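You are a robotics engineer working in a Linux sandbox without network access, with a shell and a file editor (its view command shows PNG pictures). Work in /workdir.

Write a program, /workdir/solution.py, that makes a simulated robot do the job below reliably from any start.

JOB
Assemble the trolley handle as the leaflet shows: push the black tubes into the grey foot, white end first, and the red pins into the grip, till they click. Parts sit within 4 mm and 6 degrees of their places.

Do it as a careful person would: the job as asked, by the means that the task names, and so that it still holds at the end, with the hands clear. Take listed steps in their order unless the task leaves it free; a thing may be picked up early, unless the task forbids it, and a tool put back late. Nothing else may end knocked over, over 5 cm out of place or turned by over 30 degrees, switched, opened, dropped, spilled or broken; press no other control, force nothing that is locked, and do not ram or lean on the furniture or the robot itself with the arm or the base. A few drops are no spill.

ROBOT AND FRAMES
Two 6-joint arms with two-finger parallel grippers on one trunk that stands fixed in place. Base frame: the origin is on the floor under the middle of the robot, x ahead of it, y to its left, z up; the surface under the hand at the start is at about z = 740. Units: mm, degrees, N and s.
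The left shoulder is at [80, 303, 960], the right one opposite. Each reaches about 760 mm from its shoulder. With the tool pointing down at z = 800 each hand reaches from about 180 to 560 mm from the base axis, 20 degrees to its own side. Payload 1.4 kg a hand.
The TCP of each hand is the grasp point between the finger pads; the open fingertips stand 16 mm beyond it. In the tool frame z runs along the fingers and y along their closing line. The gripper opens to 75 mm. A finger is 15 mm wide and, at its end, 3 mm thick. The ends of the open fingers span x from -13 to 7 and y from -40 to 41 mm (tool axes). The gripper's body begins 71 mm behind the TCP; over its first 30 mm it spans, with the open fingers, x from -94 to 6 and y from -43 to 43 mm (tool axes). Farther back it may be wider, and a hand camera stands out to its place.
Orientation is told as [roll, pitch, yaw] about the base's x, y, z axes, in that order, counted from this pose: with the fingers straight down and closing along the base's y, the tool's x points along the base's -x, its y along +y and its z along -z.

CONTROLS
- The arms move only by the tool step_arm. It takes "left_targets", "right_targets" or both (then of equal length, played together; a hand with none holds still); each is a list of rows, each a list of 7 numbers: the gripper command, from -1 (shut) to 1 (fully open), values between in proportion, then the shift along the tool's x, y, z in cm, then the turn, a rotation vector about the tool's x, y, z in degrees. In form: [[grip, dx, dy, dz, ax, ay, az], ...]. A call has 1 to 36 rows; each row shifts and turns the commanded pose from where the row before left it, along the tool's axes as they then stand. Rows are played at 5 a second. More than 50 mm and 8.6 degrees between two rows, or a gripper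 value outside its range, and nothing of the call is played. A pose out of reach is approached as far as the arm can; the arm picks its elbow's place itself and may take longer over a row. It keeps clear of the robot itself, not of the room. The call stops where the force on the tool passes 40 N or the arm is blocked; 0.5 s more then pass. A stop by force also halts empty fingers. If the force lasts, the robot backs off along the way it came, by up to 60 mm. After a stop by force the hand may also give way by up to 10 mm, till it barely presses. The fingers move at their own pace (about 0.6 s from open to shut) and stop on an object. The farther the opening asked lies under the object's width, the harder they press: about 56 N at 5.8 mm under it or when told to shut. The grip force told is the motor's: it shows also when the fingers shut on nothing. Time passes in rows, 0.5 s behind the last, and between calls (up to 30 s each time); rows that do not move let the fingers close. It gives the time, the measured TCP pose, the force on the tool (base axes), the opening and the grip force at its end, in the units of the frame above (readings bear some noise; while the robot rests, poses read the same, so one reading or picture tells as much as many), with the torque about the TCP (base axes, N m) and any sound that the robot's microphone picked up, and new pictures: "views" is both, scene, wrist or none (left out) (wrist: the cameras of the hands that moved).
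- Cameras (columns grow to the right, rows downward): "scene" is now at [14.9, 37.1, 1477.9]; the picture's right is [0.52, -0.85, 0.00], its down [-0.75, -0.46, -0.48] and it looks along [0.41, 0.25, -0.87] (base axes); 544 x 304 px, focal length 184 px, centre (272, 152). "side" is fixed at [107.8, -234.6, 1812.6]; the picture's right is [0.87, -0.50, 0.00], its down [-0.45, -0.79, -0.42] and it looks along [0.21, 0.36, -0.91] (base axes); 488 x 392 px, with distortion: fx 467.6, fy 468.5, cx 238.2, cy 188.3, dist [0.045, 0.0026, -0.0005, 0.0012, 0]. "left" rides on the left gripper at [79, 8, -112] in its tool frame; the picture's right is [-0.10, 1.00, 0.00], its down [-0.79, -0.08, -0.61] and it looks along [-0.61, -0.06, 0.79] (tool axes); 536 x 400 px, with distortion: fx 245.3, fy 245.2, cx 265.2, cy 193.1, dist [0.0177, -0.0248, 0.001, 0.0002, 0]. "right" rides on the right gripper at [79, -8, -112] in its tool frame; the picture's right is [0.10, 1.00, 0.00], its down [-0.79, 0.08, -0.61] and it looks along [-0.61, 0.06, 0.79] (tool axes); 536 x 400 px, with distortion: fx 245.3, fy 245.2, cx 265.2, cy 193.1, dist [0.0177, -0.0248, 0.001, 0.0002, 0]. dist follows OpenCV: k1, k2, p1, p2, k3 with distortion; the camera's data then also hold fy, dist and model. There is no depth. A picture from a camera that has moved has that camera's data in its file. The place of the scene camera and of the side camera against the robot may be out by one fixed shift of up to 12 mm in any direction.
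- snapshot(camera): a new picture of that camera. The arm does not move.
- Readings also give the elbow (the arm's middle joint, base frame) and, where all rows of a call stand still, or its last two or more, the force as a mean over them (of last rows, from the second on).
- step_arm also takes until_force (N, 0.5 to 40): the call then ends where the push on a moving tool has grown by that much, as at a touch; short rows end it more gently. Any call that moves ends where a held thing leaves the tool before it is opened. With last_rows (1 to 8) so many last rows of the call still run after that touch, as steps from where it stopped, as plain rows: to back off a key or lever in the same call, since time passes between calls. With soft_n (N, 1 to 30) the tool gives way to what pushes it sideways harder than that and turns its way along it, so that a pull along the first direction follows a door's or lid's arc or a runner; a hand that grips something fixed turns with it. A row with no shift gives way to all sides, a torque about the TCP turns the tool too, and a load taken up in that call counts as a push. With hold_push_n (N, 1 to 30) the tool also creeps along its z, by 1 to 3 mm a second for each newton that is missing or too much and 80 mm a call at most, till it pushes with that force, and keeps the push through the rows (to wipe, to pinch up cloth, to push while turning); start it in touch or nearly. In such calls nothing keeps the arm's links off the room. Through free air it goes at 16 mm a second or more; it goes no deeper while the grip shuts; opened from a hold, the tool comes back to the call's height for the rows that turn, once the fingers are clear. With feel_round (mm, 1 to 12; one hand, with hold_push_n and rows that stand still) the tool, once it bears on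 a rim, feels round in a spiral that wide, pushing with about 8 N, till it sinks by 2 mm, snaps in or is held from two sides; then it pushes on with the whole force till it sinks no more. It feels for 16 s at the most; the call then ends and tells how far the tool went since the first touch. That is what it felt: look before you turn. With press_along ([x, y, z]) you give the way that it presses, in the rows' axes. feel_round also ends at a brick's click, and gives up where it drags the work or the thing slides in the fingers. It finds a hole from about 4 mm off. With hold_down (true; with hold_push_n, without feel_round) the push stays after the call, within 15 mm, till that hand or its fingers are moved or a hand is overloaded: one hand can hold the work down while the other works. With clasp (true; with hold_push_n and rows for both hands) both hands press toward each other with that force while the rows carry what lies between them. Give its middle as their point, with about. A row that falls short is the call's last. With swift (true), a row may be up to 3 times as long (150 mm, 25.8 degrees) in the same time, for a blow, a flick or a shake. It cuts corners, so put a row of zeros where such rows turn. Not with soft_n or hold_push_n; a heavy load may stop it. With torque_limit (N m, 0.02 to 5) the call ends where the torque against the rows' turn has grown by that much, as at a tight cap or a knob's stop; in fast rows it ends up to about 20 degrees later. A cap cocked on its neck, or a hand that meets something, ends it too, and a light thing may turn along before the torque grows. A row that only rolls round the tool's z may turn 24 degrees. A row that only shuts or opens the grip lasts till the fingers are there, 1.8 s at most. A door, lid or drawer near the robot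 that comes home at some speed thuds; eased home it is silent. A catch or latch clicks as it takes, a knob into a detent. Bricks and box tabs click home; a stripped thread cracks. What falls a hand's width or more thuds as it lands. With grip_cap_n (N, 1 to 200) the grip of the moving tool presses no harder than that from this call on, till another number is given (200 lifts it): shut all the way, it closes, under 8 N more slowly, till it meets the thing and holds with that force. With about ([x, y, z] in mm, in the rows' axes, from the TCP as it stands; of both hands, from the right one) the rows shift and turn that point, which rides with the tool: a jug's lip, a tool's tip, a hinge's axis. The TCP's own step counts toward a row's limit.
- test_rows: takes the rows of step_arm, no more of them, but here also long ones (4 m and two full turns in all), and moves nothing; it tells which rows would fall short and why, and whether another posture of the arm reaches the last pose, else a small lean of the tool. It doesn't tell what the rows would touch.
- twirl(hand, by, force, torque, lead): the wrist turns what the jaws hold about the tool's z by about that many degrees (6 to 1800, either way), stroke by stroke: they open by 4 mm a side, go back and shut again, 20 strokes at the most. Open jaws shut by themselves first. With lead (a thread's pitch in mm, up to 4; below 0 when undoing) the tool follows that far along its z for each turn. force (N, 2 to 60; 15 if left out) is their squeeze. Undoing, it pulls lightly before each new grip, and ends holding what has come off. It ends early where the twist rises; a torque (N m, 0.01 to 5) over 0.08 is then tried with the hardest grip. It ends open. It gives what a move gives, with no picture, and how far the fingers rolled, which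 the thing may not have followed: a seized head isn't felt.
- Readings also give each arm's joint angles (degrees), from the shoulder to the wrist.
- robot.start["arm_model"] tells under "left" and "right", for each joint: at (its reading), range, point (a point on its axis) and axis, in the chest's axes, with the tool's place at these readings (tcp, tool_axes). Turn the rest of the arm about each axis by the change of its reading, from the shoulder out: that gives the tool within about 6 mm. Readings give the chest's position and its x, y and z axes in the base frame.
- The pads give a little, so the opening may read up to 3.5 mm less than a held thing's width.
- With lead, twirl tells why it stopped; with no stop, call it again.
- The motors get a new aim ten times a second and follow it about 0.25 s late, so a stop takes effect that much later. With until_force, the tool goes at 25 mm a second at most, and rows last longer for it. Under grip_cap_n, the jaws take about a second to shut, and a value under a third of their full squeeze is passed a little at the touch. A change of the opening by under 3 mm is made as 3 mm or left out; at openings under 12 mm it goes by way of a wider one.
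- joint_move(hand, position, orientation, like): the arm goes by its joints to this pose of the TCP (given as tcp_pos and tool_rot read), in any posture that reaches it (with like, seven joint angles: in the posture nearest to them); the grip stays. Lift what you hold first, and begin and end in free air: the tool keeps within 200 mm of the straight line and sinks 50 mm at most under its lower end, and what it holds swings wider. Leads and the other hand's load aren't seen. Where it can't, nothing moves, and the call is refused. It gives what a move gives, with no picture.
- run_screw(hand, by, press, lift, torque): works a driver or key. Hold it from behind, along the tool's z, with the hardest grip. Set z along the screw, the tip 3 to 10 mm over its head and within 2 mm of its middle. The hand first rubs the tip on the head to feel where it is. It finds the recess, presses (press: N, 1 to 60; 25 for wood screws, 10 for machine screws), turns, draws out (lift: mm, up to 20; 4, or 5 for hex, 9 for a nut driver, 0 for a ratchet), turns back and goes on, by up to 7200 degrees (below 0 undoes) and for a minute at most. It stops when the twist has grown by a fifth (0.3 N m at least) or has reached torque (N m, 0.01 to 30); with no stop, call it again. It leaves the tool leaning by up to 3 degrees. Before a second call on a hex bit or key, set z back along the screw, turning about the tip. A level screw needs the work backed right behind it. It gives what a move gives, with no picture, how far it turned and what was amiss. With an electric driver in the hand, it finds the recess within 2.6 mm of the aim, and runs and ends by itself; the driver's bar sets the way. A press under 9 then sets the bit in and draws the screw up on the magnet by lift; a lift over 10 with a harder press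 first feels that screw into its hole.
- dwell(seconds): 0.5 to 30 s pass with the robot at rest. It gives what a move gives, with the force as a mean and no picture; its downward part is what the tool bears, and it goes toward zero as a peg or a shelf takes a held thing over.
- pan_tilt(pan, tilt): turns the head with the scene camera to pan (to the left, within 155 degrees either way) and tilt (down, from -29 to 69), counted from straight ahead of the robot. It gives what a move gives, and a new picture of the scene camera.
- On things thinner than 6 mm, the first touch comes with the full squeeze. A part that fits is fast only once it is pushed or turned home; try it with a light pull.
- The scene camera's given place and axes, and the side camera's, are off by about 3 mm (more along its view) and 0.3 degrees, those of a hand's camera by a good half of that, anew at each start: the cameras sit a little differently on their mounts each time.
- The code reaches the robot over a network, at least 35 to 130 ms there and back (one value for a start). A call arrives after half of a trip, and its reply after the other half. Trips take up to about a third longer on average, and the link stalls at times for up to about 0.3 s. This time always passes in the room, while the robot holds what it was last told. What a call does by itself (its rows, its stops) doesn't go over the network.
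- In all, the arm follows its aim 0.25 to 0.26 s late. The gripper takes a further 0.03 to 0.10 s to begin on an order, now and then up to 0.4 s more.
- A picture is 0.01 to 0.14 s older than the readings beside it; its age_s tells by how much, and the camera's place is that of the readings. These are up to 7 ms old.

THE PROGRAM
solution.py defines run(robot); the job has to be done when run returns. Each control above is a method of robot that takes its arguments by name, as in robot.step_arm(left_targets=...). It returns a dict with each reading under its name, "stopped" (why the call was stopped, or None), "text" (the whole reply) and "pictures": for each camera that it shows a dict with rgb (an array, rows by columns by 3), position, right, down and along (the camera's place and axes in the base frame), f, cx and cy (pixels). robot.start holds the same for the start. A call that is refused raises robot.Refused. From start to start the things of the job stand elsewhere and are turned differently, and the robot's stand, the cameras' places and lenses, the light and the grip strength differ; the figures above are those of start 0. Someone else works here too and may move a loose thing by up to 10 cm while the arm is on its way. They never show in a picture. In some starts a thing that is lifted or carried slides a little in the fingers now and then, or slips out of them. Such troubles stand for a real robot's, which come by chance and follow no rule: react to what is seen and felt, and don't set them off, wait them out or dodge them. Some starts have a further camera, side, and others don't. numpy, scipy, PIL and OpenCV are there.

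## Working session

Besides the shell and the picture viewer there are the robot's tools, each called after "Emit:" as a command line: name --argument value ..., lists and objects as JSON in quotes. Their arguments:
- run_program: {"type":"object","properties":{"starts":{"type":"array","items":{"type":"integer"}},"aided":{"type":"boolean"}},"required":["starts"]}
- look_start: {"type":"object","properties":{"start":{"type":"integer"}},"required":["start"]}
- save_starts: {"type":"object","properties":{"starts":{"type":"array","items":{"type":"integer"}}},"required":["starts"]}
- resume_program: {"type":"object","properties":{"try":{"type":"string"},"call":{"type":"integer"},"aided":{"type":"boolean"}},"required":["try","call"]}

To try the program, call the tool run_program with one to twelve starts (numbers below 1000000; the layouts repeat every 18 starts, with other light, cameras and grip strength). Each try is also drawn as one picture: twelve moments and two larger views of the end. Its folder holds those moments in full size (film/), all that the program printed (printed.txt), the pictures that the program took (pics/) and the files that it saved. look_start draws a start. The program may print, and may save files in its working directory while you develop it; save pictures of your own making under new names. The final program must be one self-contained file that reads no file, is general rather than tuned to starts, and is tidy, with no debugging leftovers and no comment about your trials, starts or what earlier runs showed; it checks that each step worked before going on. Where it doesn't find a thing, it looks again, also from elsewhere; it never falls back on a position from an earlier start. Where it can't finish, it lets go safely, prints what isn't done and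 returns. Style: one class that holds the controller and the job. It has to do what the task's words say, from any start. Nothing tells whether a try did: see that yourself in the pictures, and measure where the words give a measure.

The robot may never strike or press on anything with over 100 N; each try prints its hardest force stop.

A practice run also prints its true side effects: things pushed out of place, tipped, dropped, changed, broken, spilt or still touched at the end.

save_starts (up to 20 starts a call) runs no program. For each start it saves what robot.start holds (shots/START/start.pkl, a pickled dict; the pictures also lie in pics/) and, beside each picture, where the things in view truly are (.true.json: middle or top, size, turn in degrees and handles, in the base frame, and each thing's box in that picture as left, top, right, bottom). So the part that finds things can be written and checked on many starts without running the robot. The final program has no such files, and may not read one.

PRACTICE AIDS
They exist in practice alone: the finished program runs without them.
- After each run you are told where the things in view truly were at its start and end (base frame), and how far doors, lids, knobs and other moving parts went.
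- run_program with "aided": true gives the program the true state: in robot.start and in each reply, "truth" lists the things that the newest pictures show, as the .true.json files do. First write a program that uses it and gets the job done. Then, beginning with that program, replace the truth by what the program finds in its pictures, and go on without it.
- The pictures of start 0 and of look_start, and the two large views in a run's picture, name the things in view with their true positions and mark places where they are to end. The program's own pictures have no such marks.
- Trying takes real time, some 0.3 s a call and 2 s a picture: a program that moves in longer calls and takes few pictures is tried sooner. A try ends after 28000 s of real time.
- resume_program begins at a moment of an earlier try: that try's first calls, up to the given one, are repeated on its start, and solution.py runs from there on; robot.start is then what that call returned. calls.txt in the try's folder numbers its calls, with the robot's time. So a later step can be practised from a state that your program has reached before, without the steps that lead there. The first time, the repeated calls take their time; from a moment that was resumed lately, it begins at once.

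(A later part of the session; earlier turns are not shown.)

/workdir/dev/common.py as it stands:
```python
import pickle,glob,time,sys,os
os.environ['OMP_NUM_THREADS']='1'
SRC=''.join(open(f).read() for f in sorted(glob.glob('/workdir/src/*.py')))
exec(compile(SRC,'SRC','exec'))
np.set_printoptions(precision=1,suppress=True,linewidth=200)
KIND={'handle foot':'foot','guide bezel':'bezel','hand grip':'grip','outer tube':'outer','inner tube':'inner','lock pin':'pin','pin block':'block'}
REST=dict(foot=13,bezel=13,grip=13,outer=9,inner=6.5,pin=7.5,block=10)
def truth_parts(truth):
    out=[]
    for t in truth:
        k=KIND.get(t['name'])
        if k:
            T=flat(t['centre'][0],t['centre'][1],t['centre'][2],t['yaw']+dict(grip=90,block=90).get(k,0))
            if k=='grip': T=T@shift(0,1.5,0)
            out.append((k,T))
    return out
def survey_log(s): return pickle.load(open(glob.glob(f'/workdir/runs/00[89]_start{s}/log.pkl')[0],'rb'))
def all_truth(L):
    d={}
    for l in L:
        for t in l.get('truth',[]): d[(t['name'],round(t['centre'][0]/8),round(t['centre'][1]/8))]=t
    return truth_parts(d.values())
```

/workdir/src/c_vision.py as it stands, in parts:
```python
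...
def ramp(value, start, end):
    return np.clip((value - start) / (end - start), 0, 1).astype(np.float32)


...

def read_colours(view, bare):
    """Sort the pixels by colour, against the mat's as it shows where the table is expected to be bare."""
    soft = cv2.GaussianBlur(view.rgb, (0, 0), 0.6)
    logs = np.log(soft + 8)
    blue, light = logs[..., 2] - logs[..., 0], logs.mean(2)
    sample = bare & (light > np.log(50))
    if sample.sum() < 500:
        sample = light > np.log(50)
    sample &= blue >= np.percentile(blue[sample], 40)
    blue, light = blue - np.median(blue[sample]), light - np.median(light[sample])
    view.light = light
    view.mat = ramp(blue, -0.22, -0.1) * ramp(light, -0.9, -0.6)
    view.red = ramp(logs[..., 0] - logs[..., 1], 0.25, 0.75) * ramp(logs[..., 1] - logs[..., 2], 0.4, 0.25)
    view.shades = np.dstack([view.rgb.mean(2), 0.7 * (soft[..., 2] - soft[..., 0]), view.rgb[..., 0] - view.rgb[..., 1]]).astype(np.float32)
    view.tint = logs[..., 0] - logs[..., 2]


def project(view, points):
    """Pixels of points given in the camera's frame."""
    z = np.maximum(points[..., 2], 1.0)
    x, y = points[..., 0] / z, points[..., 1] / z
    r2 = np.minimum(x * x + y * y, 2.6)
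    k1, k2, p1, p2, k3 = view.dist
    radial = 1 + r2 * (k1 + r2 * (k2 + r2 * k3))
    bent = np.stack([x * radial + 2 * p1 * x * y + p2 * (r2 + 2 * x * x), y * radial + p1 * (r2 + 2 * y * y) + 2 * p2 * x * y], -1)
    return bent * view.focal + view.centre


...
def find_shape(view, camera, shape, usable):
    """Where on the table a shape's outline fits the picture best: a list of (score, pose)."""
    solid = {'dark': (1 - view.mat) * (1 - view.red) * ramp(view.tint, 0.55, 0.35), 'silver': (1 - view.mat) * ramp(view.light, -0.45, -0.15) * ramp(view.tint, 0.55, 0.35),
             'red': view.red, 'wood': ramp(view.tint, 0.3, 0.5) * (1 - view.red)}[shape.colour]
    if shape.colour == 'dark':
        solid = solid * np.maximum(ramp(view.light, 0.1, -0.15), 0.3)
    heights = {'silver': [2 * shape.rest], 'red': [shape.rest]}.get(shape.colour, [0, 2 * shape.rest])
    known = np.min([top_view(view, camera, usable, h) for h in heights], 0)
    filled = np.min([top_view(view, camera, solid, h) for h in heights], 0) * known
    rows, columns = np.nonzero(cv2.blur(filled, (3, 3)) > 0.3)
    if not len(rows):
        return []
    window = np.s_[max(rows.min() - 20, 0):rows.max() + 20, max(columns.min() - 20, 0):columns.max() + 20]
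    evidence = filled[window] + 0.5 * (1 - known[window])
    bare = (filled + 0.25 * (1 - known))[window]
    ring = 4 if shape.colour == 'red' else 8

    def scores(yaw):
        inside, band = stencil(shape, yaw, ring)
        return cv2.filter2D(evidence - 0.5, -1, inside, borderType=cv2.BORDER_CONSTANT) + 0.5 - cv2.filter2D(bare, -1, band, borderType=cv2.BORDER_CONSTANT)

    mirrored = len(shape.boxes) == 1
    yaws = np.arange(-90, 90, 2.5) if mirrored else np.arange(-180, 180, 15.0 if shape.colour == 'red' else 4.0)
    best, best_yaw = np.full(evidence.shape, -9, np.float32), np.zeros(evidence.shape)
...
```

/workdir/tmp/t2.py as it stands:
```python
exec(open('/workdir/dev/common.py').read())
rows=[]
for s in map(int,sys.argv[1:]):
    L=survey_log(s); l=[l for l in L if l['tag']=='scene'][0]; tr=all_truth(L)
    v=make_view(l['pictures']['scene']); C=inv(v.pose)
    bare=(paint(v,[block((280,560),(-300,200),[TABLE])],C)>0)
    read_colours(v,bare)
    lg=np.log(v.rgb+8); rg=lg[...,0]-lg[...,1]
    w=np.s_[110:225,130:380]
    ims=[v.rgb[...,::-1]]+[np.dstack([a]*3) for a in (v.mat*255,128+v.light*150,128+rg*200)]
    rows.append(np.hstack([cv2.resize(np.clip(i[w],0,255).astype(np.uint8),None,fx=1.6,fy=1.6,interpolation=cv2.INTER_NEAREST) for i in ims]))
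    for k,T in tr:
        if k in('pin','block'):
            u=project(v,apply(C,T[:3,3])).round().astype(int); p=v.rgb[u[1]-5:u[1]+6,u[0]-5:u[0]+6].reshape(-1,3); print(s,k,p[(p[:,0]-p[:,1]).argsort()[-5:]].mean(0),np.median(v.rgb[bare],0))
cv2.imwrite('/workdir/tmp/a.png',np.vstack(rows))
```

View /workdir/tmp/a.png

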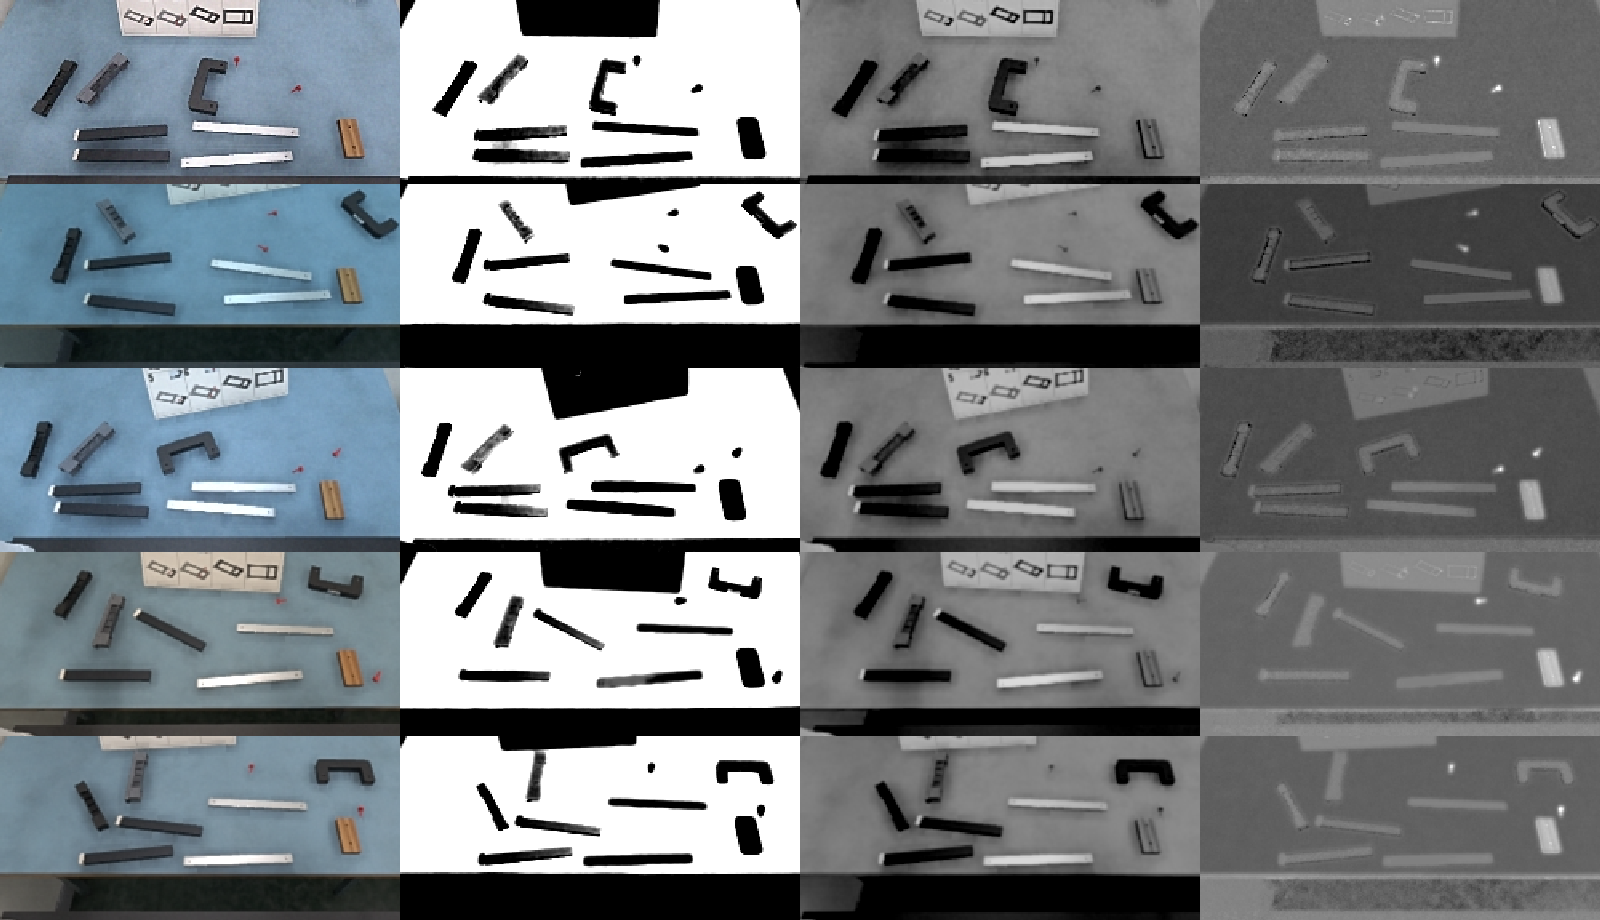

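```bash
cd /workdir; python3 - <<'E'
import re
s=open('src/c_vision.py').read()
a=s.index('def read_colours'); b=s.index('def project')
s=s[:a]+'''def read_colours(view, bare):
    """Sort the pixels by colour, against the mat's as it shows where the table is expected to be bare."""
    soft = cv2.GaussianBlur(view.rgb, (0, 0), 0.6)
    logs = np.log(soft + 8)
    blue, red, light = logs[..., 2] - logs[..., 0], logs[..., 0] - logs[..., 1], logs.mean(2)
    lit = light > np.log(45)
    sample = bare & lit if (bare & lit).sum() > 500 else lit
    sample = sample & (blue >= np.percentile(blue[sample], 40))
    blue, light = blue - np.median(blue[sample]), light - np.median(light[sample])
    grey = (blue < -0.15) & (light > -1.2)
    depth = np.clip(-np.median(blue[grey]), 0.25, 0.6) if grey.sum() > 500 else 0.35
    red = red - (np.median(red[grey]) if grey.sum() > 500 else 0)
    plain = ((np.abs(blue) < 0.2 * depth) & (np.abs(light) < 0.45)).astype(np.float32)
    near = cv2.blur(np.dstack([light * plain, plain]), (41, 41))
    view.light = light - near[..., 0] / (near[..., 1] + 0.05)
    view.warmth = -blue / depth
    view.mat = ramp(np.maximum(1.6 * view.warmth, 0) + 1.25 * np.abs(view.light), 0.9, 0.45)
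    view.red = ramp(red, 0.08, 0.4) * ramp(view.warmth * depth - red, depth + 0.15, depth)
    view.shades = np.dstack([view.rgb.mean(2), 0.7 * (soft[..., 2] - soft[..., 0]), view.rgb[..., 0] - view.rgb[..., 1]]).astype(np.float32)


'''+s[b:]
a=s.index("    solid = {'dark'"); b=s.index("    heights = {'silver'")
s=s[:a]+'''    wood = ramp(view.warmth, 1.4, 1.9) * (1 - view.red)
    neutral = (1 - view.mat) * (1 - view.red) * (1 - wood)
    solid = {'dark': neutral * np.maximum(ramp(view.light, 0.1, -0.15), 0.3), 'silver': neutral * ramp(view.light, -0.3, 0),
             'red': view.red, 'wood': wood}[shape.colour]
'''+s[b:]
s=s.replace('''    evidence = filled[window] + 0.5 * (1 - known[window])
    bare = (filled + 0.25 * (1 - known))[window]
''','''    evidence, bare = (filled + 0.3 * (1 - known))[window], (filled + 0.15 * (1 - known))[window]
''').replace("cv2.filter2D(evidence - 0.5, -1, inside, borderType=cv2.BORDER_CONSTANT) + 0.5 -","cv2.filter2D(evidence, -1, inside, borderType=cv2.BORDER_CONSTANT) -")
open('src/c_vision.py','w').write(s)
E
sed -i 's/sc>0.35/sc>0.45 or (k=="pin" and sc>0.2)/; s/^    cv2.imwrite.*//' tmp/t1.py; sed -i 's/128+rg\*200/v.red*255/; /for k,T in tr/,/print/d' tmp/t2.py; python3 tmp/t2.py 0 9 15 12 4;(python3 tmp/t1.py 0 1 2 3 4 5 6 7 8 > tmp/o1 & python3 tmp/t1.py 9 10 11 12 13 14 15 16 17 > tmp/o2; wait); cat tmp/o1 tmp/o2
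```

```text
0 foot: [0.79 8mm 2] 0.72be 0.70gr 0.63ou bezel: [0.85 10mm -1] 0.73ou 0.72ou 0.64fo grip: [0.82 7mm -1] [0.58 4mm 7] 0.53fo 0.51be outer: [0.77 9mm -2] [0.71 6mm 1] 0.51be inner: [0.75 6mm -1] [0.75 6mm -2] 0.53 0.50 pin: [0.51 4mm 90] [0.49 7mm 79] 0.47 block: [0.89 3mm 0] 8.2
1 foot: [0.80 5mm 0] 0.68be 0.68gr 0.57ou bezel: [0.83 5mm -2] 0.76ou 0.75ou 0.65fo grip: [0.79 5mm -1] [0.61 8mm 7] 0.51fo 0.50be outer: [0.84 5mm -0] [0.83 4mm -0] 0.54be inner: [0.65 6mm 0] [0.63 5mm -2] 0.52 0.49 pin: [0.55 6mm 93] [0.47 7mm 83] 0.40 block: [0.90 9mm 0] 7.5
2 foot: 0.78be [0.73 12mm -2] 0.65gr 0.57ou bezel: [0.86 18mm 0] 0.78ou 0.73ou 0.61gr grip: [0.80 8mm 0] [0.59 13mm -4] 0.56be 0.46ou outer: [0.86 10mm -0] [0.83 12mm 0] 0.59be inner: [0.67 10mm -0] [0.63 7mm -2] 0.51 0.50 pin: [0.58 8mm 96] [0.47 9mm 84] block: [0.87 7mm 0] 7.4
3 foot: [0.83 4mm 1] 0.72gr 0.70be 0.56ou bezel: [0.84 3mm -1] 0.78ou 0.78ou 0.60gr grip: [0.83 7mm -2] [0.62 8mm 6] 0.52fo 0.51be outer: [0.88 4mm -0] [0.86 4mm 1] 0.51be inner: [0.79 3mm -1] [0.77 5mm 2] 0.52 0.52 pin: [0.56 5mm 94] [0.54 5mm 83] 0.45 block: [0.92 5mm 0] 7.9
4 foot: 0.79be [0.75 12mm 0] 0.62gr 0.52ou bezel: [0.83 14mm 1] 0.72ou 0.70ou 0.58gr grip: [0.75 11mm 0] 0.55be [0.54 4mm 4] 0.46fo outer: [0.84 8mm 2] [0.83 8mm 0] 0.60be inner: [0.57 9mm 0] [0.54 7mm 0] 0.54 0.46 pin: [0.51 12mm 88] [0.36 14mm 85] 0.22 block: [0.89 10mm 0] 7.8
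5 foot: [0.87 9mm -2] 0.73be 0.70gr 0.59ou bezel: [0.90 8mm -1] 0.81ou 0.78ou 0.59fo grip: [0.83 11mm 0] [0.62 16mm -8] 0.54be 0.53fo outer: [0.90 9mm 0] [0.88 10mm -0] 0.60be inner: [0.74 10mm 0] [0.69 10mm -2] 0.51 pin: [0.62 9mm 94] [0.62 11mm 95] 0.47 0.20 block: [0.92 10mm 0] 8.4
6 foot: [0.83 7mm -1] 0.70be 0.67gr 0.56ou bezel: [0.85 5mm 0] 0.76ou 0.73ou 0.62gr grip: [0.82 6mm -0] [0.65 12mm -4] 0.52be 0.51fo outer: [0.84 7mm 1] [0.83 8mm 2] 0.55be inner: [0.82 7mm 0] [0.81 5mm 0] 0.52 0.48 pin: [0.57 8mm 94] [0.54 8mm 103] 0.40 block: [0.89 10mm 0] 7.6
7 foot: [0.83 9mm 0] 0.72gr 0.67be 0.59ou bezel: [0.82 10mm 2] 0.78ou 0.59gr 0.56fo grip: [0.82 9mm 1] [0.58 1mm -7] 0.50be 0.49fo outer: [0.84 8mm -2] 0.53be [0.46 16mm -2] inner: [0.73 10mm 0] 0.51 0.51 [0.46 14mm -2] pin: [0.55 9mm 86] [0.47 11mm 93] 0.45 block: [0.81 11mm 0] 8.6
8 foot: [0.82 4mm 0] 0.74be 0.65gr 0.56ou bezel: [0.86 4mm -1] 0.74ou 0.72ou 0.61gr grip: [0.80 2mm 1] [0.66 8mm -3] 0.54be [0.49 15mm -11] outer: [0.85 4mm 0] [0.82 4mm -1] 0.59be inner: [0.67 1mm 0] [0.65 3mm -2] 0.52 0.51 pin: [0.64 1mm 83] [0.50 4mm 95] 0.34 0.22 block: [0.86 0mm 0] 8.1
9 foot: [0.80 2mm 2] 0.69be 0.61gr 0.54ou bezel: [0.83 3mm 1] 0.72ou 0.62ou 0.59fo grip: [0.73 5mm 1] [0.58 12mm 1] 0.51be 0.50fo outer: [0.81 2mm -0] [0.78 2mm 0] 0.55be inner: [0.69 5mm -0] [0.67 5mm 0] 0.51 0.50 pin: [0.29 6mm 91] [0.24 3mm 105] block: [0.86 7mm 0] 7.3
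10 foot: [0.76 9mm 2] 0.75be 0.66gr 0.64ou bezel: [0.84 13mm 1] 0.70ou 0.61gr 0.49fo grip: [0.79 7mm -2] [0.59 9mm 6] 0.54be [0.46 11mm 10] outer: [0.74 10mm -0] 0.54be [0.38 17mm -1] inner: [0.59 6mm 0] 0.47 0.46 pin: [0.57 4mm 85] [0.36 6mm 97] 0.25 0.23bl block: [0.78 3mm 0] 7.4
11 foot: [0.83 1mm 1] 0.67be 0.67gr 0.57ou bezel: [0.87 2mm 0] 0.79ou 0.75ou 0.67fo grip: [0.83 2mm 1] [0.61 6mm 5] 0.55fo 0.50be outer: [0.89 2mm 0] [0.87 1mm -0] 0.59be inner: [0.75 1mm 0] [0.71 2mm -0] 0.52 0.51 pin: [0.54 1mm 85] [0.51 2mm 98] 0.44 block: [0.88 3mm 0] 7.8
12 foot: [0.84 8mm 2] 0.69be 0.63gr 0.61ou bezel: [0.81 4mm -1] 0.78ou 0.73ou 0.65fo grip: [0.79 14mm 3] [0.62 22mm 7] 0.53fo 0.51be outer: [0.85 6mm 1] [0.81 8mm -1] 0.50be inner: [0.63 11mm 0] [0.57 10mm 0] 0.51 0.50 pin: [0.59 12mm 83] [0.39 13mm 95] 0.28 block: [0.87 12mm 0] 7.4
13 foot: [0.80 18mm -1] 0.74be 0.66gr 0.61ou bezel: [0.83 22mm 0] 0.82ou 0.82ou 0.60 grip: [0.75 9mm 1] [0.54 12mm -7] 0.52be 0.49ou outer: [0.89 13mm 0] [0.86 11mm 1] 0.45be inner: [0.75 9mm -1] [0.75 6mm -0] 0.53 0.52 pin: [0.68 5mm 80] [0.64 8mm 86] 0.52 block: [0.92 4mm 0] 0.47 7.8
14 foot: [0.80 0mm -2] 0.70be 0.64gr 0.55ou bezel: [0.86 1mm -1] 0.77ou 0.75ou 0.68fo grip: [0.80 2mm -1] [0.61 9mm 7] 0.53fo 0.52be outer: [0.85 0mm -2] [0.85 1mm -0] 0.60be inner: [0.69 2mm -0] [0.67 3mm 0] 0.54 0.53 pin: [0.54 1mm 94] [0.39 2mm 79] 0.30 block: [0.89 3mm 0] 7.8
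15 foot: [0.77 13mm 0] 0.68be 0.66gr 0.62ou bezel: [0.82 16mm 2] 0.74ou 0.71ou 0.70fo grip: [0.81 13mm 1] [0.58 5mm 5] 0.54fo 0.49be outer: [0.77 13mm -0] [0.76 13mm 0] 0.56be inner: [0.60 15mm -2] [0.54 12mm 0] 0.48 0.47 pin: [0.52 15mm 89] [0.43 13mm 97] 0.22 block: [0.88 15mm 0] 7.9
16 foot: [0.80 10mm -1] 0.76be 0.68gr 0.60ou bezel: [0.87 9mm 2] 0.80ou 0.78ou 0.58 grip: [0.82 9mm 1] [0.65 8mm -7] 0.55be 0.47fo outer: [0.89 8mm 0] [0.86 10mm 0] 0.57be inner: [0.64 8mm -0] [0.64 7mm 0] 0.54 0.53 pin: [0.66 4mm 83] 0.49 [0.39 10mm 86] 0.22 block: [0.89 7mm 0] 8.0
17 foot: [0.79 5mm -2] 0.65gr 0.58be 0.56ou bezel: 0.75ou [0.73 2mm 0] 0.73fo 0.72ou grip: [0.64 4mm 2] 0.55fo [0.45 7mm 10] outer: [0.82 5mm -2] [0.81 1mm 0] 0.52be inner: [0.65 5mm 2] [0.57 9mm 0] 0.48 pin: [0.52 3mm 89] [0.41 4mm 85] 0.27 block: 5.1
```

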